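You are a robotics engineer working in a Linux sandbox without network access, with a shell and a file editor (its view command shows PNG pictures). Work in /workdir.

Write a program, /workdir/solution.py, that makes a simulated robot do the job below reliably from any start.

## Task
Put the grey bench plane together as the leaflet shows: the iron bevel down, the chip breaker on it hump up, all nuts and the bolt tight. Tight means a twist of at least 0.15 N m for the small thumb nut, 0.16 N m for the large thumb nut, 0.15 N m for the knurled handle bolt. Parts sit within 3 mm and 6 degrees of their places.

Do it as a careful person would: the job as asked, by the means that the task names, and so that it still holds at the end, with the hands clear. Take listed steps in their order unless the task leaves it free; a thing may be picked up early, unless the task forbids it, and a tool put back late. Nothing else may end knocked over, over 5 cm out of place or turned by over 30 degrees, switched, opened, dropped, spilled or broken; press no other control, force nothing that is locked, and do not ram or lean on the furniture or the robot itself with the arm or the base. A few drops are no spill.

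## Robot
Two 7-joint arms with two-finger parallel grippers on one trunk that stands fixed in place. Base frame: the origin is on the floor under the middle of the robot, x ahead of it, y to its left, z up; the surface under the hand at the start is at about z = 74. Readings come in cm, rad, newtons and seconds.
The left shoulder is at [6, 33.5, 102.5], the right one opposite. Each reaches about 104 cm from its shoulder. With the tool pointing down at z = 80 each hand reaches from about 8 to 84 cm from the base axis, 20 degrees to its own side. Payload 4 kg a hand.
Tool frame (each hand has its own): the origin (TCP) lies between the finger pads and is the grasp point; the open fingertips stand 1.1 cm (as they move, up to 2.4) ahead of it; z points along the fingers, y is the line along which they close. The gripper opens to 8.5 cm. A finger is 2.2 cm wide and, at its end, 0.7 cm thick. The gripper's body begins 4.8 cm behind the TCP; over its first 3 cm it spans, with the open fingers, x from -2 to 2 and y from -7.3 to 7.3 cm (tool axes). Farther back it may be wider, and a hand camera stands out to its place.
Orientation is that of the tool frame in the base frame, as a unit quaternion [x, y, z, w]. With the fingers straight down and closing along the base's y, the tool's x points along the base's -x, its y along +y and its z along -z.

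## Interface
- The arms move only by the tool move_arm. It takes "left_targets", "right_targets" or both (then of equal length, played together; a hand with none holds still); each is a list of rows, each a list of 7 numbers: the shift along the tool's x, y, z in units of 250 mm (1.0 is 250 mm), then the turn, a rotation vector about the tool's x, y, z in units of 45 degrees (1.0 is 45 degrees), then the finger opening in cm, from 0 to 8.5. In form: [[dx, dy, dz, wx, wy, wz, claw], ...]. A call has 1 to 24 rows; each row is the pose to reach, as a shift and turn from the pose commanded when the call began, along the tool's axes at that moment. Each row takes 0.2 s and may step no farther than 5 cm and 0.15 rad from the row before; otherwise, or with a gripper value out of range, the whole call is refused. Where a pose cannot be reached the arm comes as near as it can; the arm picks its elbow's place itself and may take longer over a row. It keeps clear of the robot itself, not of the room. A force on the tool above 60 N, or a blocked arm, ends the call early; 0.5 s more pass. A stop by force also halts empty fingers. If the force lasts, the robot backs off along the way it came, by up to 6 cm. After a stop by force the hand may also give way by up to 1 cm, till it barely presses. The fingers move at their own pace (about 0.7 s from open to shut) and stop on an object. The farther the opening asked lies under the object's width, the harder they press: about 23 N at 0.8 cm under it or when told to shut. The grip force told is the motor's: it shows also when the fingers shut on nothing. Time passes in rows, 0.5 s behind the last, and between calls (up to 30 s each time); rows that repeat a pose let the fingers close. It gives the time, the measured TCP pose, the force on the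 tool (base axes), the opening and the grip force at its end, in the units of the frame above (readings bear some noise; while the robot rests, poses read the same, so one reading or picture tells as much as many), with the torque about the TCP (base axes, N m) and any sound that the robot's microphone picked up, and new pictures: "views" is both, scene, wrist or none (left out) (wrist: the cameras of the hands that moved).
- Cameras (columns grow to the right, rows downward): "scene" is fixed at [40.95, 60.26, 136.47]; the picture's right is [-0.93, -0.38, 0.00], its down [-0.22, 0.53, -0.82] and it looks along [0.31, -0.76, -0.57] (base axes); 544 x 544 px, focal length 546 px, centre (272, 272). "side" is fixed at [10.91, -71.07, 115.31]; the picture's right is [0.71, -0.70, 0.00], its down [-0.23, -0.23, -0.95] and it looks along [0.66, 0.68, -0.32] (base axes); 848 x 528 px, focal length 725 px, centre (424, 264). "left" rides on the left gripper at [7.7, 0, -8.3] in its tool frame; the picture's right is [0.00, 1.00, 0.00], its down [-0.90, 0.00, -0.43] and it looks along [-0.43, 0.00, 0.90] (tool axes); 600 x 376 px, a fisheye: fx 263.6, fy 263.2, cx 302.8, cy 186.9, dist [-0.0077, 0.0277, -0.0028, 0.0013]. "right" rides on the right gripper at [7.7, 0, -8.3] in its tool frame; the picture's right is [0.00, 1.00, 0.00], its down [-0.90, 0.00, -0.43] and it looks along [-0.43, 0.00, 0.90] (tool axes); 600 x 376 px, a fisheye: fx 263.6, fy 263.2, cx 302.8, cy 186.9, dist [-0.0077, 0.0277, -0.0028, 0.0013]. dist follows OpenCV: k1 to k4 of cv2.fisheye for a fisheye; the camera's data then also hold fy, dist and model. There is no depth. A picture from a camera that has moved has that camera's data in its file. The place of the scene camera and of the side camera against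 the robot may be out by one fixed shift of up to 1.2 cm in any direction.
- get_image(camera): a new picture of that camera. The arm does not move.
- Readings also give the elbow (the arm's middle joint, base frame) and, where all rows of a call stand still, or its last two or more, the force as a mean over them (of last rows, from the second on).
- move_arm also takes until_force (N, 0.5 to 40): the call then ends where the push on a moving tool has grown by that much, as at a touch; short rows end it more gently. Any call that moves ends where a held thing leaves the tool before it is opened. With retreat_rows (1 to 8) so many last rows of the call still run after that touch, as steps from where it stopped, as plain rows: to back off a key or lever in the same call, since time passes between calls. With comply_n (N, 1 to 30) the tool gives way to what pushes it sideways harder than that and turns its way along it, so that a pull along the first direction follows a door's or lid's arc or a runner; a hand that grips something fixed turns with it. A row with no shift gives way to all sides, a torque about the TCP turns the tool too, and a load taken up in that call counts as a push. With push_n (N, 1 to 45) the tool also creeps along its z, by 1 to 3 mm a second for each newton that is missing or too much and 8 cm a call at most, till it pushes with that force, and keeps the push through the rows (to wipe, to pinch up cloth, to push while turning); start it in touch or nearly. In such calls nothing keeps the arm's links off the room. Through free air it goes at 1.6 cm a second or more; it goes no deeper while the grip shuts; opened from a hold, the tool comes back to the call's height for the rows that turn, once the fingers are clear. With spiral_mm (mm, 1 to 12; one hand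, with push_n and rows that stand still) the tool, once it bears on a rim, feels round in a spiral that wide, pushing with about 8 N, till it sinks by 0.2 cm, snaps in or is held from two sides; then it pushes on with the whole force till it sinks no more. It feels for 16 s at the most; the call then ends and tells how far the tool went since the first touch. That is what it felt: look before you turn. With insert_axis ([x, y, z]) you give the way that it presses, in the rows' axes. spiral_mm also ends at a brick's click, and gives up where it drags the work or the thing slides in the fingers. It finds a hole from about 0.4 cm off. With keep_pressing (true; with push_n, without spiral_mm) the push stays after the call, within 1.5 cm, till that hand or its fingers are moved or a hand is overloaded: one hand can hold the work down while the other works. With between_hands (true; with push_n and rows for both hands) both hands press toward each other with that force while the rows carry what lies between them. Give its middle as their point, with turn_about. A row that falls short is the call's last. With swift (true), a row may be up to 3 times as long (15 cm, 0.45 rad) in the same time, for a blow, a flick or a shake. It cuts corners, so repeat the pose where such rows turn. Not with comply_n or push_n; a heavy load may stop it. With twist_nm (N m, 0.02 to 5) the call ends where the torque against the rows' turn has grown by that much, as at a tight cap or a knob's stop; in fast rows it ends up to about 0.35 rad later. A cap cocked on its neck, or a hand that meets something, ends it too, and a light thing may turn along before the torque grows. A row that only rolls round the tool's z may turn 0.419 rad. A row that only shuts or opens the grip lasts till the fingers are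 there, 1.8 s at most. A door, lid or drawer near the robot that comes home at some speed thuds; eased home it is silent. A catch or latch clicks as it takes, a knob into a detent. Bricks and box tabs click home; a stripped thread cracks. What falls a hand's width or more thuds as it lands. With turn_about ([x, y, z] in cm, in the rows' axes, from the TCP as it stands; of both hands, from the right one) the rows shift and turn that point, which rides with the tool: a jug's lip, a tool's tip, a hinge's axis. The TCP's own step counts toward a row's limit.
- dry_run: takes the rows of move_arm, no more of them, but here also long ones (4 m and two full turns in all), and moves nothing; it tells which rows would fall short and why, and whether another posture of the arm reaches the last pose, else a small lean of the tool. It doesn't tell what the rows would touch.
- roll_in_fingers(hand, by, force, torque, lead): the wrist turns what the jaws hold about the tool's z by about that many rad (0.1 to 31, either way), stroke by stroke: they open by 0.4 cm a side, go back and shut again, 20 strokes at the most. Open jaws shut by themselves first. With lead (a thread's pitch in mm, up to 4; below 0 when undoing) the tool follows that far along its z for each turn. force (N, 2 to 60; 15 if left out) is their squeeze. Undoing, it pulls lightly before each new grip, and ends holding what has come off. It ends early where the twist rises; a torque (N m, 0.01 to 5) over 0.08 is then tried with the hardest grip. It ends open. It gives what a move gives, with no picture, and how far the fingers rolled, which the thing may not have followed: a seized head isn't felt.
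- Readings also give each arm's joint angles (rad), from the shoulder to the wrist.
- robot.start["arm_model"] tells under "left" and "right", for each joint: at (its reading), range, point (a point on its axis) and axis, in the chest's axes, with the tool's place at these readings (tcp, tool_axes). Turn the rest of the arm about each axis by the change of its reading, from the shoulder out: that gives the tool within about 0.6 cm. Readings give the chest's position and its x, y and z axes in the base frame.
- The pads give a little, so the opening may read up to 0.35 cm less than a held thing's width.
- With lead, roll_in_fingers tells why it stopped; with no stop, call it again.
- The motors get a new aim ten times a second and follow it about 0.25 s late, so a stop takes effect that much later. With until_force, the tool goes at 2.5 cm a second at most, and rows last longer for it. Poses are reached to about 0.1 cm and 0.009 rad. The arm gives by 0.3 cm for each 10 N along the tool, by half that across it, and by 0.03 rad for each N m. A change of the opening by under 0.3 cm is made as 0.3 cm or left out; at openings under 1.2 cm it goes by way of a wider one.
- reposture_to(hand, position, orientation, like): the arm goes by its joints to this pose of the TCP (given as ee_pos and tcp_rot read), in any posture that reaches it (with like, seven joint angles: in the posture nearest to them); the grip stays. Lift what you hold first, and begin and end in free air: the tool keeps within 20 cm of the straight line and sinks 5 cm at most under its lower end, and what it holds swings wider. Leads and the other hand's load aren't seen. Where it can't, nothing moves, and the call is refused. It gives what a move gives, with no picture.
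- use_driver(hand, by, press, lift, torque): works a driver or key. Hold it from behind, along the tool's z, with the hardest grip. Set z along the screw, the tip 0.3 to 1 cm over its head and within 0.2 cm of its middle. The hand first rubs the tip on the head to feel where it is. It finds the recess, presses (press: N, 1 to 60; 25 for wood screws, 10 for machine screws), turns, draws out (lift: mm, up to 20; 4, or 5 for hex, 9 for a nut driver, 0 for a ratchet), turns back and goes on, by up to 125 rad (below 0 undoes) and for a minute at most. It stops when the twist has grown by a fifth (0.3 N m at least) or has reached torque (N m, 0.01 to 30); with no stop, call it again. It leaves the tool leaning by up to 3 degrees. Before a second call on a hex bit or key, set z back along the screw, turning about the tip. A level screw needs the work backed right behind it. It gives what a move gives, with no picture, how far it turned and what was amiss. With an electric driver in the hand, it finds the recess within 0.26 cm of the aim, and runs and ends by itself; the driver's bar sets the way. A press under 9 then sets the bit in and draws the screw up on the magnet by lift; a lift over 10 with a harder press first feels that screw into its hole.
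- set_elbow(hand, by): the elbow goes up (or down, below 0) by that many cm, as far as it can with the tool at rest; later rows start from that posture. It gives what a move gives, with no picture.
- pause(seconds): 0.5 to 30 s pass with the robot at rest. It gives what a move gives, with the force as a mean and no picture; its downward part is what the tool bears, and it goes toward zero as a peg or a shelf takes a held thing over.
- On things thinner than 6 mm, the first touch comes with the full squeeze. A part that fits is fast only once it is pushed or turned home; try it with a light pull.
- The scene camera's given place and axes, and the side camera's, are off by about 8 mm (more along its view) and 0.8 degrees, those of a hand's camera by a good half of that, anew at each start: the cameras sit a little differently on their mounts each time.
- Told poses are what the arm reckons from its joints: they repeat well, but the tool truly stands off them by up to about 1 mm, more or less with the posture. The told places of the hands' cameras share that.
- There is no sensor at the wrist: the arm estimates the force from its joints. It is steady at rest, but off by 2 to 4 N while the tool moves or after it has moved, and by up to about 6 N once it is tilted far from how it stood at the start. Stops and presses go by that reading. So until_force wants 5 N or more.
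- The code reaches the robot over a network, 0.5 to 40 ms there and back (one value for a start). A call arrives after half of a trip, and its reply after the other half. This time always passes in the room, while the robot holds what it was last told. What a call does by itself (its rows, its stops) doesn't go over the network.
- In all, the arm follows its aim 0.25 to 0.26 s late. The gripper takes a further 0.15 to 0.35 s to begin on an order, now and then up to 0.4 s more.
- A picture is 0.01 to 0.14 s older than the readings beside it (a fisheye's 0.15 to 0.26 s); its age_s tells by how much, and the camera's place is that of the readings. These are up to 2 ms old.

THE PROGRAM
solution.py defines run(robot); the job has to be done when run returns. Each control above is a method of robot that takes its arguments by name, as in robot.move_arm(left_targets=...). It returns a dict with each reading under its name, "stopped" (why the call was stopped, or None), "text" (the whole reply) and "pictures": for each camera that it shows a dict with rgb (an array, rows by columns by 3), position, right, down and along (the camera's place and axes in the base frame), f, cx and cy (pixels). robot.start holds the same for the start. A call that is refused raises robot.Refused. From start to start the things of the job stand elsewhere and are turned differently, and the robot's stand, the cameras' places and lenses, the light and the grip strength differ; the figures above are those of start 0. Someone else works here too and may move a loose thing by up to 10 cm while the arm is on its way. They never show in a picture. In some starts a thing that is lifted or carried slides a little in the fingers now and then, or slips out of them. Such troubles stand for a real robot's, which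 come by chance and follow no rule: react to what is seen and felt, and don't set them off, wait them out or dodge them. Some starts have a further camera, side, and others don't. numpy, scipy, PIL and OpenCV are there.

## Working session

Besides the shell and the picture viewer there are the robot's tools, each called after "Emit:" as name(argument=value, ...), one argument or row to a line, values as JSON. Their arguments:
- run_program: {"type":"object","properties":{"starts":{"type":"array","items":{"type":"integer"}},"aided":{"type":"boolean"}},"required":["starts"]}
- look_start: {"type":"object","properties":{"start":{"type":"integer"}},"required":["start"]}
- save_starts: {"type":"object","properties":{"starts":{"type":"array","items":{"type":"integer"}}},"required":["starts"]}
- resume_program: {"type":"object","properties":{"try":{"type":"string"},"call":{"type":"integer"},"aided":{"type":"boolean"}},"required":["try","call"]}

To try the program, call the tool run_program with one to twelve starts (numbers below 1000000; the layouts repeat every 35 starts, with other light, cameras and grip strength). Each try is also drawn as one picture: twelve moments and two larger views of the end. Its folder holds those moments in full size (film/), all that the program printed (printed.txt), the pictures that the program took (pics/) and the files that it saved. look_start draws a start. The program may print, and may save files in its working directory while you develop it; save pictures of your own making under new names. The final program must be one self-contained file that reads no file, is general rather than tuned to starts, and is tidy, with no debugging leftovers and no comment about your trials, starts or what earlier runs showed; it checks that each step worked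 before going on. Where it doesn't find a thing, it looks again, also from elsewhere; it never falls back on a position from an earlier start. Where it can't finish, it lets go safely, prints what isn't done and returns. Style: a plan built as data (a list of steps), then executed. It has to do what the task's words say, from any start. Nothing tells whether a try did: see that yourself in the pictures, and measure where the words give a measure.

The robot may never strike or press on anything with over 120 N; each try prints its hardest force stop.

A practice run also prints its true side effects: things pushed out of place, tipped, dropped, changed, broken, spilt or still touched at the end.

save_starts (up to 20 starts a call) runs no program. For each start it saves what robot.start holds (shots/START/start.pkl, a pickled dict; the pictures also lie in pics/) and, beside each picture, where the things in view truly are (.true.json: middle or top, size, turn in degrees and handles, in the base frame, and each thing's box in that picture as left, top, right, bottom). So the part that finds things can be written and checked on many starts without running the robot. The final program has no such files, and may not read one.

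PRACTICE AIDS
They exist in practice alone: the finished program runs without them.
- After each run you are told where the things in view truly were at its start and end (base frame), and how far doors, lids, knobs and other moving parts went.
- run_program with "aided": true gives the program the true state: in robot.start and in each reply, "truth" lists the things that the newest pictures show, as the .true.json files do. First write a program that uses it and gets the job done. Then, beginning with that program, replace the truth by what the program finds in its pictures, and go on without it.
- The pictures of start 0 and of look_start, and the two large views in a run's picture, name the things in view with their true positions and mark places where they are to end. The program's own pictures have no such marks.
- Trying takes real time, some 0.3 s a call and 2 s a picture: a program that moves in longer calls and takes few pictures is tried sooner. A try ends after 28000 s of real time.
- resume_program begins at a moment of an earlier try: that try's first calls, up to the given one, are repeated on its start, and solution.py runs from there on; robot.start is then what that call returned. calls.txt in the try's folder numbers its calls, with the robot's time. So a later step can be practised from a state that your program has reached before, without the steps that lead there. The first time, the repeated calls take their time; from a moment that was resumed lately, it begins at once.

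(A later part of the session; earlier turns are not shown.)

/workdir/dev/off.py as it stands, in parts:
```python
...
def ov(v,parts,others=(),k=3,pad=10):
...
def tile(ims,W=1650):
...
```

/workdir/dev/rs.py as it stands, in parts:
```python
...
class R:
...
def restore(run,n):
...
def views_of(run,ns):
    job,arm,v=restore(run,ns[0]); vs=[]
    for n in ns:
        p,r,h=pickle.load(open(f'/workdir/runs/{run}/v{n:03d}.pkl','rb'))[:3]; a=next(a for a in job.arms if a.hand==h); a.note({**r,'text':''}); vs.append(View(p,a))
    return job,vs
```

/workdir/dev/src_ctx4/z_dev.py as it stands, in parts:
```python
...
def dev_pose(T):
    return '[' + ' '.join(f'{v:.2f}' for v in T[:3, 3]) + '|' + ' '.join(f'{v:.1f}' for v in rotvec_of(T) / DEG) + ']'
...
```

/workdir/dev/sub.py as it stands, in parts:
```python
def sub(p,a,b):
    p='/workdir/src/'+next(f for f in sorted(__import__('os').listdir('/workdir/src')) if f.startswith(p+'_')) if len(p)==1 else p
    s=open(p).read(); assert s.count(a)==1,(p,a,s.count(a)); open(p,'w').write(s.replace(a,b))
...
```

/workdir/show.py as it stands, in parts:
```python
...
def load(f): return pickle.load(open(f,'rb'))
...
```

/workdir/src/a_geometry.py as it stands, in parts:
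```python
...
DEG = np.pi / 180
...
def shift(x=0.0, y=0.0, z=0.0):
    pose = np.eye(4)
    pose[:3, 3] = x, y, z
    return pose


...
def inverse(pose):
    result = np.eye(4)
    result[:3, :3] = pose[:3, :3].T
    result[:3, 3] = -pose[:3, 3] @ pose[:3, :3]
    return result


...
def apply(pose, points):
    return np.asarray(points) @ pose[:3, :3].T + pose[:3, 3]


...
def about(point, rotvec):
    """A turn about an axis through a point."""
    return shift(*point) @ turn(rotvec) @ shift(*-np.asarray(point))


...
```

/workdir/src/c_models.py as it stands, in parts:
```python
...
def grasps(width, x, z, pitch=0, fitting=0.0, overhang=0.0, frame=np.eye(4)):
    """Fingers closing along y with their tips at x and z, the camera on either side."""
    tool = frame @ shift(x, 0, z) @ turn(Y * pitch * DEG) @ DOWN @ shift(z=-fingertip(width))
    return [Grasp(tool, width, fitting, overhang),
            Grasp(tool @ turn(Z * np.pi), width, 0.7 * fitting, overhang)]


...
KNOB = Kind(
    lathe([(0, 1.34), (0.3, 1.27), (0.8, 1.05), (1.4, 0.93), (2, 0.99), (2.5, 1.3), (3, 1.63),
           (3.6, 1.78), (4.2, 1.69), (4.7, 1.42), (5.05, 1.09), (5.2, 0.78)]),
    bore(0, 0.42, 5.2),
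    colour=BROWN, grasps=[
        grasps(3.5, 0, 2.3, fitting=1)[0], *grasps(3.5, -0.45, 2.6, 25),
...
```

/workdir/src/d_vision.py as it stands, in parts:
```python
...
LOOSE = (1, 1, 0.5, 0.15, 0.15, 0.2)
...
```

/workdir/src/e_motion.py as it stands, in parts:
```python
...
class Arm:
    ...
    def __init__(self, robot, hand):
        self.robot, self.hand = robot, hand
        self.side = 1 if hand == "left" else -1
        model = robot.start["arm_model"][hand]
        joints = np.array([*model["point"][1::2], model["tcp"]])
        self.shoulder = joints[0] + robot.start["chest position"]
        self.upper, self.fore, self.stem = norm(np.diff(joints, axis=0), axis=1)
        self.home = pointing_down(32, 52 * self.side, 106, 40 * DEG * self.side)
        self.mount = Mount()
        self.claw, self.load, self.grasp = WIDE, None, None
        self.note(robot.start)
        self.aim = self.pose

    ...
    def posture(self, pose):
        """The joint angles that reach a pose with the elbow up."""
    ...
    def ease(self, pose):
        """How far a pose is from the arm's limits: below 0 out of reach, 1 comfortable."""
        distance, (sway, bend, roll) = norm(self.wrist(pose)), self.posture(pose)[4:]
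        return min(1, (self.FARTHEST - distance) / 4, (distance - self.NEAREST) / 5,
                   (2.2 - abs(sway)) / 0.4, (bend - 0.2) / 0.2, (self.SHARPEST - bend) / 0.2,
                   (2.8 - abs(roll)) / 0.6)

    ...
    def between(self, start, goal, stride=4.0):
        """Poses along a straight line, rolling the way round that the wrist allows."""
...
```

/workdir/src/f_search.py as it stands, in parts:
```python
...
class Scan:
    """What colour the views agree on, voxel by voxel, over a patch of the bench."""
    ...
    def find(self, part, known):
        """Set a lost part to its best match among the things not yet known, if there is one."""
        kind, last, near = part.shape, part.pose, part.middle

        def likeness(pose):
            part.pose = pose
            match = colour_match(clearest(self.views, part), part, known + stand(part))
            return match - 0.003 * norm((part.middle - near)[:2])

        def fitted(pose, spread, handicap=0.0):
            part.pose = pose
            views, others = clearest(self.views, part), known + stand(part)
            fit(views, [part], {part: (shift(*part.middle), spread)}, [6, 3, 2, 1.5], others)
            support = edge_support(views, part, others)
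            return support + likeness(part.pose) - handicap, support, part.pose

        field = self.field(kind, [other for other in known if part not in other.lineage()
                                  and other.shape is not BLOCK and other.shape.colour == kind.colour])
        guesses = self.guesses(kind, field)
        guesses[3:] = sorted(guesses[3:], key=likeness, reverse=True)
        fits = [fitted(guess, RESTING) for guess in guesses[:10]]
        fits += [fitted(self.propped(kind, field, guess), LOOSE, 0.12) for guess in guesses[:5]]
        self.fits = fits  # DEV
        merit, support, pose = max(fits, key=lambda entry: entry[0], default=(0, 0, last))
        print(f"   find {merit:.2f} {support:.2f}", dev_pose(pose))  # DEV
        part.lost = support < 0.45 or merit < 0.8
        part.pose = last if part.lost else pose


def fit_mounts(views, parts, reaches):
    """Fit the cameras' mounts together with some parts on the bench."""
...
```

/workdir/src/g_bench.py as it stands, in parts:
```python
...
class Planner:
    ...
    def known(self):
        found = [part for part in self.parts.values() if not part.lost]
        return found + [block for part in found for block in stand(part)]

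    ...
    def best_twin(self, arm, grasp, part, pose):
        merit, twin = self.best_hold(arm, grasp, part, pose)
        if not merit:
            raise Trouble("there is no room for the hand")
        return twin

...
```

```bash
cd /workdir && for f in dev/mock.py dev/why.py dev/rs.py dev/off.py dev/sub.py dev/lg.sh; do echo "#### $f"; cat $f; done; ls runs | tail -20; cp -r src dev/src_ctx5
```

```text
#### dev/mock.py
# kinematic mock: checks the planning logic without vision or physics
exec(open('/workdir/dev/off.py').read()); cv2.setNumThreads(1)
import io,contextlib,os
DEV_PICS=False
NAMES={'large nut':'large','frog nut':'nut1','knob nut':'nut2'}
class Mock:
    class Refused(Exception): pass
    def __init__(s,S):
        s.start=pickle.load(open(f'/workdir/shots/{S%35}/start.pkl','rb')); s.t=0; s.job=None; s.worst=9; s.ease=1
        s.P={h:shift(*s.start[h+'_ee_pos'])@turn(Rotation.from_quat(s.start[h+'_tcp_rot']).as_rotvec()) for h in('left','right')}; s.claw=dict(left=8.5,right=8.5)
    def reply(s):
        r=dict(time_s=s.t,stopped=None,text='')
        for h,P in s.P.items():
            w=s.width.get(h,0) if hasattr(s,'width') else 0
            r.update({h+'_ee_pos':P[:3,3],h+'_tcp_rot':Rotation.from_matrix(P[:3,:3]).as_quat(),h+'_contact_force':np.zeros(3),h+'_ft_torque':-P[:3,2]*.3*(s.claw[h]<w),h+'_finger_gap':max(s.claw[h],w),h+'_finger_force':35*(s.claw[h]<w),h+'_joint angles':next(a for a in s.job.arms if a.hand==h).posture(P)})
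        return r
    def move_arm(s,**k):
        h='left' if 'left_targets' in k else 'right'; P0=s.P[h]; arm=next(a for a in s.job.arms if a.hand==h)
        for r in k[h+'_targets']:
            r=np.array(r); Q=rigid(P0@shift(*r[:3]*25)@turn(r[3:6]*45*DEG)); d=inverse(s.P[h])@Q; v=rotvec_of(d)
            if norm(d[:3,3])>5 or (norm(v)>.15 and (norm(v)>.419 or norm(v[:2])>1e-4 or norm(d[:3,3])>.01)) or not 0<=r[6]<=8.5: raise s.Refused(f'row {dev_pose(d)}')
            s.P[h]=Q; s.claw[h]=r[6]; s.t+=.2; s.ease=min(s.ease,arm.ease(Q))
        s.t+=.5; return s.reply()
    def pause(s,seconds): s.t+=seconds; return s.reply()
    def reposture_to(s,hand,position,orientation,like): s.P[hand]=shift(*position)@turn(Rotation.from_quat(orientation).as_rotvec()); return s.reply()
def box(lo,hi): return np.stack(np.meshgrid(*[np.arange(a,b+.01,.6) for a,b in zip(lo,hi)]),-1).reshape(-1,3)
def survey(job):
    for a in job.arms: a.reposture(a.home)
    job.sweep()
    T=from_truth(truth(S%35)); f=[x for x in glob.glob('/workdir/dev/det*.pkl') if int(x[16:-4])%35==S%35]
    for n,p in job.parts.items(): p.pose=T[NAMES.get(n,n)].pose; p.lost=False
    if f:
        P,ms,g=pickle.load(open(f[0],'rb')); job.fixtures,job.taken=g['points'],g['taken']
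        for n in('handle','knob'):
            if n in P and P[n][2,2]<.9: job.parts[n].pose=P[n]
    else:
        fx,fy=T['frog'].pose[:2,3]; fy+=4.6; cx=T['cap'].middle[0]; ix,iy=T['iron'].middle[:2]
        job.fixtures=np.r_[box((cx-6,iy-3.5,75.2),(ix+4,iy+3.5,75.2)),box((fx+7.5,fy-7,74.9),(fx+11.5,fy+9,74.9)),box((fx-3,fy-33,75.8),(fx+22,fy-21,75.8))]
        d=cKDTree(np.concatenate([p.points[:,:2] for p in job.parts.values()])).query(job.fixtures[:,:2])[0]; job.fixtures=job.fixtures[d>1.3]
        job.taken=np.r_[job.fixtures[:,:2],box((24,-60,0),(fx-6,54,0))[:,:2],box((24,iy+9,0),(100,60,0))[:,:2],box((fx+30,-10,0),(100,40,0))[:,:2]]
    job.fixtures=np.r_[job.fixtures,stand(job.parts['bolt'])[0].points]
    if SETUP: SETUP(job)
SETUP=None
PLAN[0].action=survey
def look(arm):
    arm.robot.t+=.5; arm.robot.pics=getattr(arm.robot,'pics',0)+1
    class V: pass
    v=V(); v.arm=arm; return v
Arm.look=look
Handler.locate=lambda s,v,p:None; Handler.locate_load=lambda s,v,carried=True:.8; Assembler.locate_plane=lambda s,v,seat:None
def best_fit(views,part,trials,others=()): part.pose=trials[0 if getattr(part,'wound',0) else -1][0]; return .8
_grab=Handler.grab
def grab(s,arm,part,grasp): arm.robot.width={**getattr(arm.robot,'width',{}),arm.hand:grasp.width}; _grab(s,arm,part,grasp)
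Handler.grab=grab
_free=Assembler.free_roll
def free_roll(s,arm,part,tool): part.wound=1; arm.robot.width[arm.hand]=part.shape.grasps[0].width; return _free(s,arm,part,tool)
Assembler.free_roll=free_roll
Assembler.catch_thread=lambda s,arm,seat:None
_init=Assembler.__init__
def init(s,robot): _init(s,robot); robot.job=s
Assembler.__init__=init
def mock(s,tag=''):
    global S; S=s; m=Mock(S); o=io.StringIO(); t0=time.time()
    with contextlib.redirect_stdout(o):
        try: run_plain(m)
        except Exception: traceback.print_exc(file=sys.stdout)
    L=o.getvalue().split('\n'); open(f'/tmp/mock{S}{tag}.txt','w').write(o.getvalue())
    import re
    routes=' '.join(re.sub(r'\s+route (.)\w+ g(\d+) ([\d.]+)\*([\d.]+).*?(False|True)?\)?$',lambda x:f"{x[1].upper()}{x[2]}:{float(x[3])*float(x[4]):.1f}"+('>' if x[0].endswith('False)') else '^' if x[0].endswith('True)') else ''),l) for l in L if l.startswith('   route'))
    print(S,tag,f'{time.time()-t0:.0f}s sim {m.t:.0f} pics {m.pics} ease {m.ease:.1f}',routes,'arcs',[round(float(l.split()[2])-float(l.split()[1]),1) for l in L if l.startswith('   roll')],*sorted({l for l in L if l.startswith(('Trying','Traceback'))}),flush=True)
if __name__=='__main__':
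    for s in map(int,sys.argv[1:]): mock(s)
#### dev/why.py
__name__='x'
exec(open('/workdir/dev/mock.py').read())
def why(job,arm,g,part,pose):
    tool=pose@g.tool; ob=job.obstacles_near(pose,part)
    return f"{arm.hand[0]} d{norm(arm.wrist(tool)):.0f} e{arm.ease(tool):.1f} {np.round(arm.posture(tool)[4:],1)} room {min(clearance(tool@shift(z=-b),g.opening,ob.data) for b in (0,2.5,5,10)):.1f} sight {ob.query(apply(tool,SIGHT_LINE))[0].min():.1f}"
def J(s):
    global S; S=s; m=Mock(S); job=Assembler(m); DEVT['job']=job; job.sweep=lambda:0; survey(job); return job
#### dev/rs.py
exec(open('/workdir/dev/off.py').read()); cv2.setNumThreads(1)
class R:
    start=pickle.load(open('/workdir/shots/5/start.pkl','rb'))
def restore(run,n):
    p,r,h,m,st,tr=pickle.load(open(f'/workdir/runs/{run}/v{n:03d}.pkl','rb'))
    job=Assembler(R); DEVT['job']=job; DEVT['now']=tr; DEVN[0]=n; dev_load(job,st)
    for a in job.arms:
        a.note({**r,'text':''})
        for q in job.parts.values():
            if q.carrier is a: a.load=q; a.nominal=q.shape.grasps[0]; a.grasp=replace(a.nominal)
    arm=next(a for a in job.arms if a.hand==h)
    return job,arm,View(p,arm)
def views_of(run,ns):
    job,arm,v=restore(run,ns[0]); vs=[]
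    for n in ns:
        p,r,h=pickle.load(open(f'/workdir/runs/{run}/v{n:03d}.pkl','rb'))[:3]; a=next(a for a in job.arms if a.hand==h); a.note({**r,'text':''}); vs.append(View(p,a))
    return job,vs
#### dev/off.py
# offline helpers
import glob,sys
sys.path.insert(0,'/workdir')
for f in sorted(glob.glob('/workdir/src/[a-z]_*.py')): exec(compile(open(f).read(),f,'exec'))
from lay import truth
def at(x,y,z,yaw): return shift(x,y,z)@turn(Z*yaw*DEG)
def from_truth(truth):
    P={}
    for t in truth:
        x,y,z=t['centre']; n=t['name']; w=t['yaw']; f=t['foot_top_z'][0]
        if 'body' in n: P['body']=Part(BODY,at(x,y,74,w))
        elif 'frog' in n: P['frog']=Part(FROG,at(x,y,z-1.2,w)@shift(4.6))
        elif 'plane handle' in n: P['handle']=Part(HANDLE,at(x,y,f,w)@shift(-.1))
        elif 'iron' in n: P['iron']=Part(IRON,at(x,y,f,w)@shift(-2.3))
        elif 'blued' in n: P['breaker']=Part(BREAKER,at(x,y,f,w)@shift(-.28))
        elif 'lever cap' in n: P['cap']=Part(CAP,at(x,y,f,w)@shift(-.2))
        elif 'ring' in n: P['ring']=Part(RING,at(x,y,f,0))
        elif 'plane knob' in n: P['knob']=Part(KNOB,at(x,y,f,0))
        elif 'bolt' in n: P['bolt']=Part(BOLT,at(x,y,f,0))
        elif 'large' in n: P['large']=Part(LARGE_NUT,at(x,y,f,0))
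        elif 'small' in n: P['nut2' if 'nut1' in P else 'nut1']=Part(SMALL_NUT,at(x,y,f,0))
    return P
SH=dict(body=BODY,frog=FROG,handle=HANDLE,iron=IRON,breaker=BREAKER,cap=CAP,ring=RING,knob=KNOB,bolt=BOLT,large=LARGE_NUT,nut1=SMALL_NUT,nut2=SMALL_NUT)
class FA:
    def __init__(s): s.mount=Mount(); s.load=None; s.first=True
def V(run,n,A,load=None):
    d=f'{run:03d}_*' if isinstance(run,int) else run
    p,r,h,m=pickle.load(open(glob.glob(f'/workdir/runs/{d}/v{n:03d}.pkl')[0],'rb'))[:4]
    if isinstance(A,dict): A=A[h]
    A.pose=shift(*r[h+'_ee_pos'])@turn(Rotation.from_quat(r[h+'_tcp_rot']).as_rotvec()); A.gap=r[h+'_finger_gap']; A.load=load; A.hand=h
    if A.first: A.mount.pose=m; A.first=False
    return View(p,A)
def survey_views(s):
    A=dict(left=FA(),right=FA()); vs=[V(f'017_start{s}',n,A) for n in (1,2,3,4,5,6,8,9,10,11,12,13)]
    for a in A.values(): a.mount.pose=np.eye(4)
    learn_wood(vs[:6]); learn_wood(vs[6:]); return A,vs
def ov(v,parts,others=(),k=3,pad=10):
    os_=outlines([v],parts,others)
    if not os_: return np.zeros((10,10,3),np.uint8)
    px=np.vstack([o.view.project(apply(o.part.pose,o.points)) for o in os_])
    lo=np.maximum(px.min(0)-pad,0).astype(int); hi=(px.max(0)+pad).astype(int)
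    im=cv2.resize((255*(v.lens['rgb'][lo[1]:hi[1],lo[0]:hi[0],::-1]/255)**.7).astype(np.uint8),None,fx=k,fy=k,interpolation=cv2.INTER_CUBIC)
    for o in os_:
        m,t,_=o.match(1.5)
        for q,mm,tt in zip(o.view.project(apply(o.part.pose,o.points)),m,t): cv2.circle(im,tuple(np.rint((q-lo+.5)*k-.5).astype(int)),1,(0,255,0) if tt>.3 and abs(mm)<1.2 else (0,0,255),-1)
    return im
def tile(ims,W=1650):
    rows=[[]]
    for im in ims:
        if rows[-1] and sum(i.shape[1] for i in rows[-1])+im.shape[1]>W: rows.append([])
        rows[-1].append(im)
    R=[np.hstack([np.pad(i,((0,max(j.shape[0] for j in r)-i.shape[0]),(0,0),(0,0))) for i in r]) for r in rows]
    w=max(r.shape[1] for r in R)
    cv2.imwrite('/tmp/a.png',np.vstack([np.pad(r,((0,0),(0,w-r.shape[1]),(0,0))) for r in R]))
#### dev/sub.py
def sub(p,a,b):
    p='/workdir/src/'+next(f for f in sorted(__import__('os').listdir('/workdir/src')) if f.startswith(p+'_')) if len(p)==1 else p
    s=open(p).read(); assert s.count(a)==1,(p,a,s.count(a)); open(p,'w').write(s.replace(a,b))
def between(p,a,b,new):
    p='/workdir/src/'+next(f for f in sorted(__import__('os').listdir('/workdir/src')) if f.startswith(p+'_')) if len(p)==1 else p
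    s=open(p).read(); assert s.count(a)==1,(p,a,s.count(a)); i=s.index(a); j=s.index(b,i+1); open(p,'w').write(s[:i]+new+s[j:])
#### dev/lg.sh
#!/bin/bash
# lg.sh run from to [cut]: log of steps from..to, shortened
awk -v a=$2 -v b=$3 '/^== /{s=$2} s>=a&&s<=b' /workdir/runs/$1/log.txt | sed -E 's/stopped in row ([0-9]+) \([a-z ]*\): the force on the tool changed.*/STOP\1/; s/-0\.0\b/0/g; s/-?0\.00\b/0/g; s/\b0\./\./g; s/ +/ /g; s/\[ /[/g; s/ \]/]/g' | cut -c1-${4:-170}
018_start59
018_start94
019_start129
020_start164
021_start164
022_start129
023_start94
024_start164
025_start11
025_start13
025_start5
025_start7
026_start11
026_start13
026_start5
026_start7
027_start50
027_start53
027_start63
027_start69
```

```bash
cd /workdir && tail -32 runs/027_start63/log.txt | cut -c1-220; echo; grep -n "left the tool" -B8 -A14 runs/027_start50/log.txt | cut -c1-220
```

```text
   route right g0 0.74*0.92 of 0.86 False
   drift right [-0.289  0.247 -1.337 -0.039  1.186  0.264 -0.375] [-0.398  1.246 -1.337  0.684  1.196  1.684 -0.796]
   1222s v92 knob locate s=0.93 [75.18 -35.90 74.00|0.0 0.0 -30.2] err [-0.02  0.   -0.  ] tilt 0 yaw 93.0
   drift right [-0.236  0.2   -1.272 -0.032  1.2    0.218 -0.313] [-0.267  1.346 -1.272  0.578  1.208  1.604 -0.81 ]
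   1225s v93 knob locate s=0.95 [75.18 -35.93 74.03|0.0 0.0 -29.6] err [-0.02 -0.04  0.03] tilt 0 yaw 93.0
   1230s grab F [-0.2  1.8  1.5] gap 3.41 23.6
   1232s v94 knob load 0.03 [-0.21 0.02 -0.06|0.1 -0.5 0.0] s=0.90  err [0.02 0.   0.04] tilt 0 yaw 92.0
   1237s !! stopped in row 15 (right hand): the held thing left the tool; the commanded pose is now the measured one
Trying to put the knob on the ring: it slipped out of the fingers.
== 14 put the knob on the ring t=1238 call=605 real=1743
   drift right [-0.974  0.822 -1.995 -0.034  0.779  0.432 -1.018] [-1.597  0.855 -1.995  1.747  0.775  1.761 -1.086]
   find 1.34 0.54 [47.48 -9.68 75.32|-32.6 78.4 36.9]
   route right g0 0.00*0.92 of 0.00 False
Trying to put the knob on the ring: no hand can get it there.
== 14 put the knob on the ring t=1258 call=615 real=1765
   route right g0 0.00*0.92 of 0.00 False
Trying to put the knob on the ring: no hand can get it there.
== 14 put the knob on the ring t=1258 call=615 real=1765
   route right g0 0.00*0.92 of 0.00 False
Trying to put the knob on the ring: no hand can get it there.
== 14 put the knob on the ring t=1258 call=615 real=1766
   route right g0 0.00*0.92 of 0.00 False
Trying to put the knob on the ring: no hand can get it there.
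== 14 put the knob on the ring t=1258 call=615 real=1767
   route right g0 0.00*0.92 of 0.00 False
Trying to put the knob on the ring: no hand can get it there.
== 99 take the hands clear t=1258 call=615 real=1767
   drift right [-0.974  0.822 -1.995 -0.034  0.777  0.433 -1.014] [-1.595  0.855 -1.995  1.747  0.775  1.761 -1.086]
   drift left [ 1.077 -0.009  1.145  0.022 -0.026  0.001  0.073] [ 0.452  0.024  1.145  1.805 -0.03   1.328 -0.005]
Not done: put the knob on the ring.
Not done: start a small thumb nut on the knob's stud.
Not done: tighten the knob's nut.

146-   815s v68 body plane  s=0.86 [61.38 -5.49 73.89|-0.0 -0.0 -90.6] err [ 0.08  0.11 -0.1 ] tilt 0 yaw -91.0
147-   815s v68 breaker inspect [-0.05 -0.00 0.06|-0.3 0.5 -0.1] s=0.78  err [ 0.03  0.2  -0.05] tilt 45 yaw -91.0
148-== 10 lay the lever cap on the chip breaker t=815 call=417 real=1204
149-   route left g0 0.89*0.25 of 0.22 False
150-   818s v69 cap locate s=0.80 [53.35 19.87 75.60|0.2 0.2 -91.2] err [ 0.04 -0.06  0.02] tilt 0 yaw -91.0
151-   821s v70 cap locate s=0.77 [53.35 19.88 75.58|0.2 0.2 -91.2] err [ 0.05 -0.06  0.  ] tilt 0 yaw -91.0
152-   826s grab F [-0.3 -0.6 -0.4] gap 2.48 22.7
153-   827s v71 cap load 0.04 [-0.08 -0.01 0.06|0.0 -0.2 0.0] s=0.67  err [ 0.04 -0.08  0.02] tilt 0 yaw -91.0
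154:   831s !! stopped in row 8 (left hand): the held thing left the tool; the commanded pose is now the measured one
155-Trying to lay the lever cap on the chip breaker: it slipped out of the fingers.
156-== 10 lay the lever cap on the chip breaker t=832 call=431 real=1223
157-   find 1.79 0.89 [54.28 8.85 74.00|0.0 0.0 -91.1]
158-   route left g0 0.61*0.25 of 0.15 False
159-   857s v75 cap locate s=0.89 [54.27 8.82 73.99|0.0 0.0 -91.2] err [-0.03 -0.01  0.  ] tilt 0 yaw -91.0
160-   859s v76 cap locate s=0.85 [54.26 8.83 73.97|0.0 0.1 -91.1] err [-0.04 -0.   -0.01] tilt 0 yaw -91.0
161-   864s grab F [-1.1 -1.6  0.3] gap 2.52 22.8
162-   865s v77 cap load 0.05 [-0.03 0.02 0.04|0.0 -0.5 0.1] s=0.71  err [0.02 0.   0.02] tilt 0 yaw -91.0
163-   drift left [-0.553  0.284 -1.012 -0.028  1.261 -0.351 -0.937] [-0.321  1.08  -1.012  1.611  0.141  0.536  1.239]
164-   drift left [-0.364  0.207 -0.979 -0.029  1.069 -0.187 -0.553] [-0.175  1.239 -0.979  1.042  0.157  0.904  1.306]
165-   873s v79 cap load 0.05 [-0.05 0.01 0.04|0.0 -1.0 0.1] s=0.71  err [-0.01  0.09 -0.07] tilt 46 yaw -91.0
166-   873s v79 body plane  s=0.89 [61.34 -5.42 73.98|0.0 0.0 -90.7] err [ 0.04  0.18 -0.01] tilt 0 yaw -91.0
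167-   drift left [-0.471  0.254 -0.997 -0.027  1.179 -0.283 -0.767] [-0.267  1.173 -0.997  1.361  0.148  0.689  1.29 ]
168-   878s v80 cap load 0.01 [-0.05 0.00 0.03|0.0 -0.9 -0.0] s=0.77  err [ 0.01  0.01 -0.06] tilt 47 yaw -91.0
```

```bash
cd /workdir && dev/lg.sh 027_start50 13 14 200 | head -50; grep -h SHORT runs/02[67]*/log.txt | cut -c1-330 | head -8
```

```text
== 13 put the ring on the front stud t=1070 call=543 real=1570
 route right g1 .95*.09 of .17 ('[46.50 0 74.00|.0 0 .0]', False)
 drift right [-.269 .234 -1.4 .01 1.319 .373 -.253] [.038 1.344 -1.4 .649 1.682 1.604 1.7]
 1085s v91 ring locate s=.90 [78.40 -28.36 73.97|.0 0 135.1] err [-. -.06 -.03] tilt 0 yaw 57.0
 drift right [-.403 .352 -1.401 -.004 1.311 .592 -.358] [-.173 1.398 -1.401 .981 1.719 1.531 1.552]
 1087s v92 ring locate s=.93 [78.45 -28.40 73.97|.1 0 135.4] err [.05 -.1 -.03] tilt 0 yaw 57.0
 1092s grab F [-.5 .4 -.9] gap 3.13 22.6
 1093s v93 ring load .06 [0 .02 .02|0 .1 .0] s=.87 err [.07 -.16 -.01] tilt 0 yaw 58.0
 drift right [-.351 .197 -1.011 .005 .819 .2 -.456] [.356 1.274 -1.011 .998 .853 1.655 -.387]
 1102s v94 ring load .06 [.02 .02 .02|-.1 .9 .0] s=.70 err [-.08 -.11 .02] tilt 4 yaw -31.0
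 1104s put down [-.10 .06 -.13|.1 0 0] F [.1 1.7 3.1] gap 3.09 22.6
 route left g0 1.00*.18 of .18 False
 drift right [-1.209 .336 -1.574 -.029 .378 .077 -.433] [-1.829 .372 -1.574 1.752 .375 1.4 -.513]
 1117s v95 ring locate s=.82 [46.62 .15 74.00|0 0 -45.0] err [.02 .05 -.] tilt 0 yaw -31.0
 1121s v96 ring locate s=.89 [46.60 .16 73.97|0 0 -45.5] err [-. .06 -.03] tilt 0 yaw -31.0
 1126s grab F [-.8 -1.5 -.2] gap 3.09 23.2
 1127s v97 ring load .06 [-.01 -.04 -.02|.0 .4 .0] s=.84 err [-.04 .08 -.03] tilt 0 yaw -31.0
 1135s v99 ring load .09 [.07 -.01 -.02|.0 .6 .0] s=.94 err [.01 -.02 .01] tilt 0 yaw 14.0
 1135s v99 body plane s=.86 [61.34 -5.62 73.97|.1 -.1 -91.0] err [-.06 -.02 -.02] tilt 0 yaw -91.0
 1141s v100 ring load .02 [.05 -.03 -.02|.1 .6 .0] s=.89 err [.02 .05 -.04] tilt 0 yaw 14.0
 1141s v100 body plane s=.86 [61.34 -5.62 73.97|.1 -.1 -91.0] err [-.06 -.02 -.02] tilt 0 yaw -91.0
 1141s hover [-.01 .05 -.03|-.3 0 -.1] F [.1 -2.5 1.8] gap 3.09 23.0
 1150s lower .02 [-.05 .01 .02|.5 -.1 89.8] F [-1.3 -2.4 1.2] gap 3.09 22.9 STOP21
 1154s v101 body plane s=.82 [61.36 -5.61 73.98|.0 -.1 -91.0] err [-.05 -.01 -.01] tilt 0 yaw -91.0
 1154s v101 ring inspect [-.04 -.01 -.02|.1 -.1 -.1] s=.89 err [.05 .04 -.05] tilt 0 yaw 14.0
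== 14 put the knob on the ring t=1154 call=598 real=1669
 route right g3 .93*.46 of .89 ('[46.50 0 74.00|.0 0 .0]', False)
 drift right [-.359 .136 -.754 -.011 1.007 -.195 -.634] [-.546 1.052 -.754 1.258 .054 .539 -2.152]
 1172s v102 knob locate s=.91 [88.97 -28.29 74.00|.0 0 -135.8] err [.17 .11 -.] tilt 0 yaw -16.0
 1174s v103 knob locate s=.95 [88.85 -28.35 74.10|0 .0 -135.7] err [.05 .05 .1] tilt 0 yaw -16.0
 1180s grab F [-.5 -.7 .2] gap 3.36 23.0
 1181s v104 knob load .01 [.11 0 -.14|0 .2 .0] s=.83 err [.04 -.05 .1] tilt 0 yaw -16.0
 1187s SHORT [-10.80 -2.58 -6.59|-2.5 .8 -2.8][1.705 .703 1.208 2.073 -.873 .243 -3.081] F [-.6 .4 -.3] gap 3.36 23.0
reposture refused
Trying to put the knob on the ring: the arm does not get there.
== 14 put the knob on the ring t=1188 call=614 real=1708
 route right g10 1.00*.46 of .92 ('[46.50 0 74.00|.0 0 .0]', False)
 1196s SHORT [-10.18 -2.39 -6.25|-2.4 .9 -3.0][1.7 .71 1.187 2.079 -.888 .227 -3.074] F [-.8 .5 -.8] gap 3.36 22.6
reposture refused
Trying to put the knob on the ring: the arm does not get there.
== 14 put the knob on the ring t=1197 call=617 real=1725
 route right g10 1.00*.46 of .92 ('[46.50 0 74.00|.0 0 .0]', False)
 1206s SHORT [-10.20 -2.39 -6.25|-2.4 .8 -3.0][1.7 .71 1.187 2.079 -.888 .225 -3.075] F [-.8 .6 -.6] gap 3.36 23.0
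reposture refused
Trying to put the knob on the ring: the arm does not get there.
== 14 put the knob on the ring t=1207 call=620 real=1744
 route right g10 1.00*.46 of .92 ('[46.50 0 74.00|.0 0 .0]', False)
 1216s SHORT [-10.20 -2.39 -6.25|-2.4 .8 -3.0][1.7 .71 1.187 2.079 -.888 .225 -3.075] F [-.9 .7 -.5] gap 3.36 22.6
reposture refused
Trying to put the knob on the ring: the arm does not get there.
   1187s SHORT [-10.80 -2.58 -6.59|-2.5 0.8 -2.8][ 1.705  0.703  1.208  2.073 -0.873  0.243 -3.081] F [-0.6  0.4 -0.3] gap 3.36 23.0
   1196s SHORT [-10.18 -2.39 -6.25|-2.4 0.9 -3.0][ 1.7    0.71   1.187  2.079 -0.888  0.227 -3.074] F [-0.8  0.5 -0.8] gap 3.36 22.6
   1206s SHORT [-10.20 -2.39 -6.25|-2.4 0.8 -3.0][ 1.7    0.71   1.187  2.079 -0.888  0.225 -3.075] F [-0.8  0.6 -0.6] gap 3.36 23.0
   1216s SHORT [-10.20 -2.39 -6.25|-2.4 0.8 -3.0][ 1.7    0.71   1.187  2.079 -0.888  0.225 -3.075] F [-0.9  0.7 -0.5] gap 3.36 22.6
   1224s SHORT [-10.20 -2.39 -6.25|-2.4 0.8 -3.0][ 1.7    0.71   1.187  2.079 -0.888  0.225 -3.075] F [-0.8  0.7 -0.5] gap 3.36 23.0
   1234s SHORT [-10.20 -2.39 -6.25|-2.4 0.8 -3.0][ 1.7    0.71   1.187  2.079 -0.888  0.225 -3.075] F [-0.8  0.7 -0.4] gap 3.36 22.8
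   1238s SHORT [-10.20 -2.39 -6.25|-2.4 0.8 -3.0][ 1.7    0.71   1.187  2.079 -0.888  0.225 -3.075] F [-0.9  0.9 -0.4] gap 3.36 22.9
   1242s SHORT [-10.20 -2.39 -6.25|-2.4 0.8 -3.0][ 1.7    0.71   1.187  2.079 -0.888  0.225 -3.075] F [-0.9  0.8 -0.4] gap 3.36 22.3
```

```bash
cd /workdir && cat > /tmp/t.py <<'E'
exec(open('/workdir/dev/rs.py').read())
job,arm,v=restore('027_start50',104)
st=pickle.load(open('runs/027_start50/s0598.pkl','rb'))[2]; job.fixtures,job.taken=(g/10 for g in st['ground'])
part=arm.load; arm.grasp=replace(KNOB.grasps[3],tool=inverse(part.place))
pose=job.best_twin(arm,arm.grasp,part,shift(46.5,0,74))
goal=shift(z=2)@pose@inverse(part.place)
print(arm.joints, arm.posture(arm.pose))
for p in arm.between(arm.pose,goal): print(dev_pose(p),arm.posture(p),round(arm.ease(p),2))
print(R.start['arm_model']['right']['range'])
E
OMP_NUM_THREADS=1 python3 /tmp/t.py; grep -n -i "refus\|short" runs/027_start50/calls.txt | head -5; sed -n 610,616p runs/027_start50/calls.txt | cut -c1-300
```

```text
[-0.354  1.342 -0.686  0.761  0.044  0.696 -2.086] [-0.145  1.255  0.     0.774 -0.835  0.803 -1.719]
[84.98 -26.69 78.88|-48.8 131.1 18.6] [-0.104  1.139  0.     1.045 -0.946  0.641 -1.632] 1
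[81.71 -24.46 79.02|-44.9 132.7 17.0] [-0.056  1.05   0.     1.256 -1.089  0.506 -1.536] 1
[78.43 -22.24 79.17|-41.0 134.2 15.4] [-0.001  0.977  0.     1.433 -1.292  0.392 -1.398] 0.96
[75.16 -20.01 79.31|-37.1 135.5 13.8] [ 0.062  0.916  0.     1.585 -1.596  0.301 -1.174] 0.5
[71.88 -17.79 79.46|-33.0 136.5 12.2] [ 0.135  0.866  0.     1.717 -2.044  0.245 -0.822] 0.23
[68.61 -15.57 79.61|-29.0 137.4 10.6] [ 0.219  0.824  0.     1.83  -2.58   0.239 -0.398] -0.95
[65.33 -13.34 79.75|-24.9 138.0 9.0] [ 0.314  0.791  0.     1.926 -3.046  0.276 -0.06 ] -2.11
[62.06 -11.12 79.90|-20.7 138.5 7.4] [0.421 0.766 0.    2.002 2.889 0.334 0.145] -1.72
[58.78 -8.90 80.04|-16.6 138.8 5.9] [0.539 0.748 0.    2.06  2.614 0.398 0.261] -1.04
[55.51 -6.67 80.19|-12.4 138.8 4.4] [0.665 0.738 0.    2.096 2.373 0.459 0.333] -0.43
[52.23 -4.45 80.34|-8.3 138.7 2.9] [0.796 0.735 0.    2.11  2.145 0.516 0.387] 0.14
[48.96 -2.22 80.48|-4.1 138.3 1.4] [0.928 0.737 0.    2.102 1.922 0.572 0.436] 0.69
[45.68 0.00 80.63|0.0 137.8 -0.0] [1.054 0.747 0.    2.073 1.708 0.631 0.485] 1
[[-3.05433, 3.05433], [-2.19911, 2.19911], [-3.05433, 3.05433], [0.03491, 2.53073], [-3.05433, 3.05433], [-2.04204, 2.04204], [-3.05433, 3.05433]]
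610 1181.2 s get_image
611 1182.4 s move_arm
612 1187.0 s move_arm
613 1187.8 s move_arm
614 1195.9 s move_arm
615 1196.7 s move_arm
616 1206.3 s move_arm
```

```bash
cd /workdir && cat > /tmp/t.py <<'E'
exec(open('/workdir/dev/rs.py').read())
job,vs=views_of('027_start63',[95,96,97])
part=job.parts['knob']; last=np.clip(part.middle,(42,-45,0),(85,42,200)); print(last)
t=time.time(); sc=Scan(vs,last[:2]-22,last[:2]+22); print(time.time()-t); sc.find(part,job.known()); print(time.time()-t)
for m,s,p in sc.fits: print(round(m,2),round(s,2),apply(p,KNOB.middle),np.arccos(p[2,2])/DEG)
tile([ov(v,[part],job.known(),k=4,pad=35) for v in vs])
E
OMP_NUM_THREADS=1 python3 /tmp/t.py
```

```text
[54.43  2.22 84.55]
0.6260528564453125
   find 1.34 0.54 [47.48 -9.68 75.32|-32.6 78.4 36.9]
2.6473536491394043
1.34 0.54 [49.297 -7.849 75.632] 83.06421840109584
0.73 0.2 [48.862 -7.473 75.632] 83.06492575123472
1.07 0.41 [49.985 -7.196 76.6  ] 179.999294828966
1.29 0.49 [49.243 -6.473 75.632] 83.06463262575124
1.34 0.54 [49.002 -7.071 75.632] 83.06476676728917
1.02 0.43 [49.774 -6.116 75.632] 83.06548712991689
0.5 0.12 [49.761 -7.714 75.632] 83.06529384019854
0.8 0.37 [50.374 -8.11  75.632] 83.06482931234778
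0.6 0.15 [49.205 -7.194 76.6  ] 0.0009716859344715076
0.5 0.19 [49.055 -7.743 75.632] 83.06435109332709
1.24 0.56 [49.287 -7.786 75.574] 75.73670281914404
0.82 0.31 [49.178 -7.114 76.921] 37.600001388344644
1.13 0.45 [49.628 -7.072 76.765] 158.0481634082432
1.17 0.49 [49.262 -6.491 75.566] 75.70540405246176
1.22 0.54 [49.339 -7.738 75.52 ] 68.74821628985994
```

View /tmp/a.png

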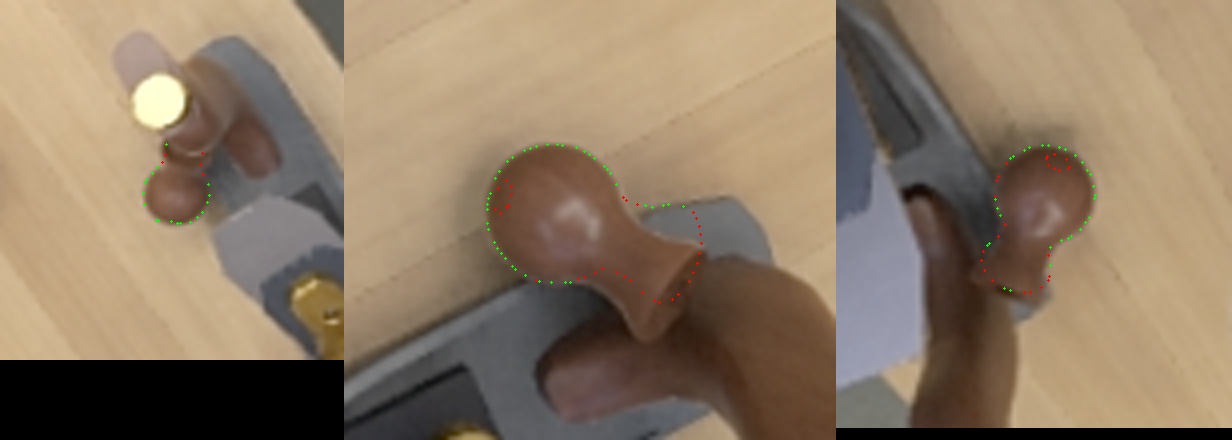

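```bash
cd /workdir && cat > /tmp/e.py <<'E'
exec(open('/workdir/dev/sub.py').read())
sub('f','''        self.fits = fits  # DEV
        merit, support, pose = max(fits, key=lambda entry: entry[0], default=(0, 0, last))
''','''        self.fits = fits  # DEV
        merit, support, pose = max(fits, key=lambda entry: entry[0], default=(0, 0, last))
        for jolt in np.random.default_rng(0).normal(0, np.repeat([0.3, 0.5], 3), (60, 6)):
            if merit > 0.5 and support < 0.7:
                jolted = shift(*jolt[:3]) @ about(apply(pose, kind.middle), jolt[3:]) @ pose
                merit, support, pose = max((merit, support, pose), fitted(jolted, LOOSE, 0.12),
                                           key=lambda entry: entry[0])
''')
E
python3 /tmp/e.py; OMP_NUM_THREADS=1 python3 /tmp/t.py | head -5; cat dev/resurvey.py
```

```text
[54.43  2.22 84.55]
0.610466718673706
   find 1.47 0.78 [47.52 -8.25 78.17|-90.2 97.2 -18.7]
7.325546979904175
1.34 0.54 [49.297 -7.849 75.632] 83.06421840109584
# replays Handler.survey on saved views: python dev/resurvey.py 025_start7 ...
exec(open('/workdir/dev/off.py').read()); cv2.setNumThreads(1)
import io,contextlib
def resurvey(run):
    S=int(run.split('start')[1]); A=dict(left=FA(),right=FA()); vs=[V(run,n,A) for n in range(1,19)]
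    class R: start=pickle.load(open(f'/workdir/shots/{S%35}/start.pkl','rb'))
    job=Assembler(R); job.arms=[A['right'],A['left']]
    for a in job.arms: a.reposture=lambda p:True; a.home=None; a.mount.pose=np.eye(4)
    job.sweep=lambda:vs[:12]; job.look_round=lambda arm,p:[v for v in vs[12:] if v.arm is arm]
    o=io.StringIO(); t0=time.time()
    with contextlib.redirect_stdout(o): job.survey()
    T=from_truth(truth(S%35)); L=[l.split()[1:3] for l in o.getvalue().split('\n') if 'find' in l]
    order=sorted(job.parts,key=lambda n:-len(job.parts[n].shape.skin))[1:]
    print(S,round(time.time()-t0),*[f"{n}:{l[0]}/{l[1]}/"+('LOST' if job.parts[n].lost else f"{min(norm(job.parts[n].middle-t.middle) for t in T.values() if t.shape is job.parts[n].shape):.1f}")+('' if job.parts[n].pose[2,2]>.99 else f'/z{job.parts[n].pose[2,2]:.1f}') for n,l in zip(order,L)],flush=True)
    return job,vs
if __name__=='__main__':
    for r in sys.argv[1:]:
        job,vs=resurvey(r)
        for _ in range(2): fit_mounts(vs,job.body)
```

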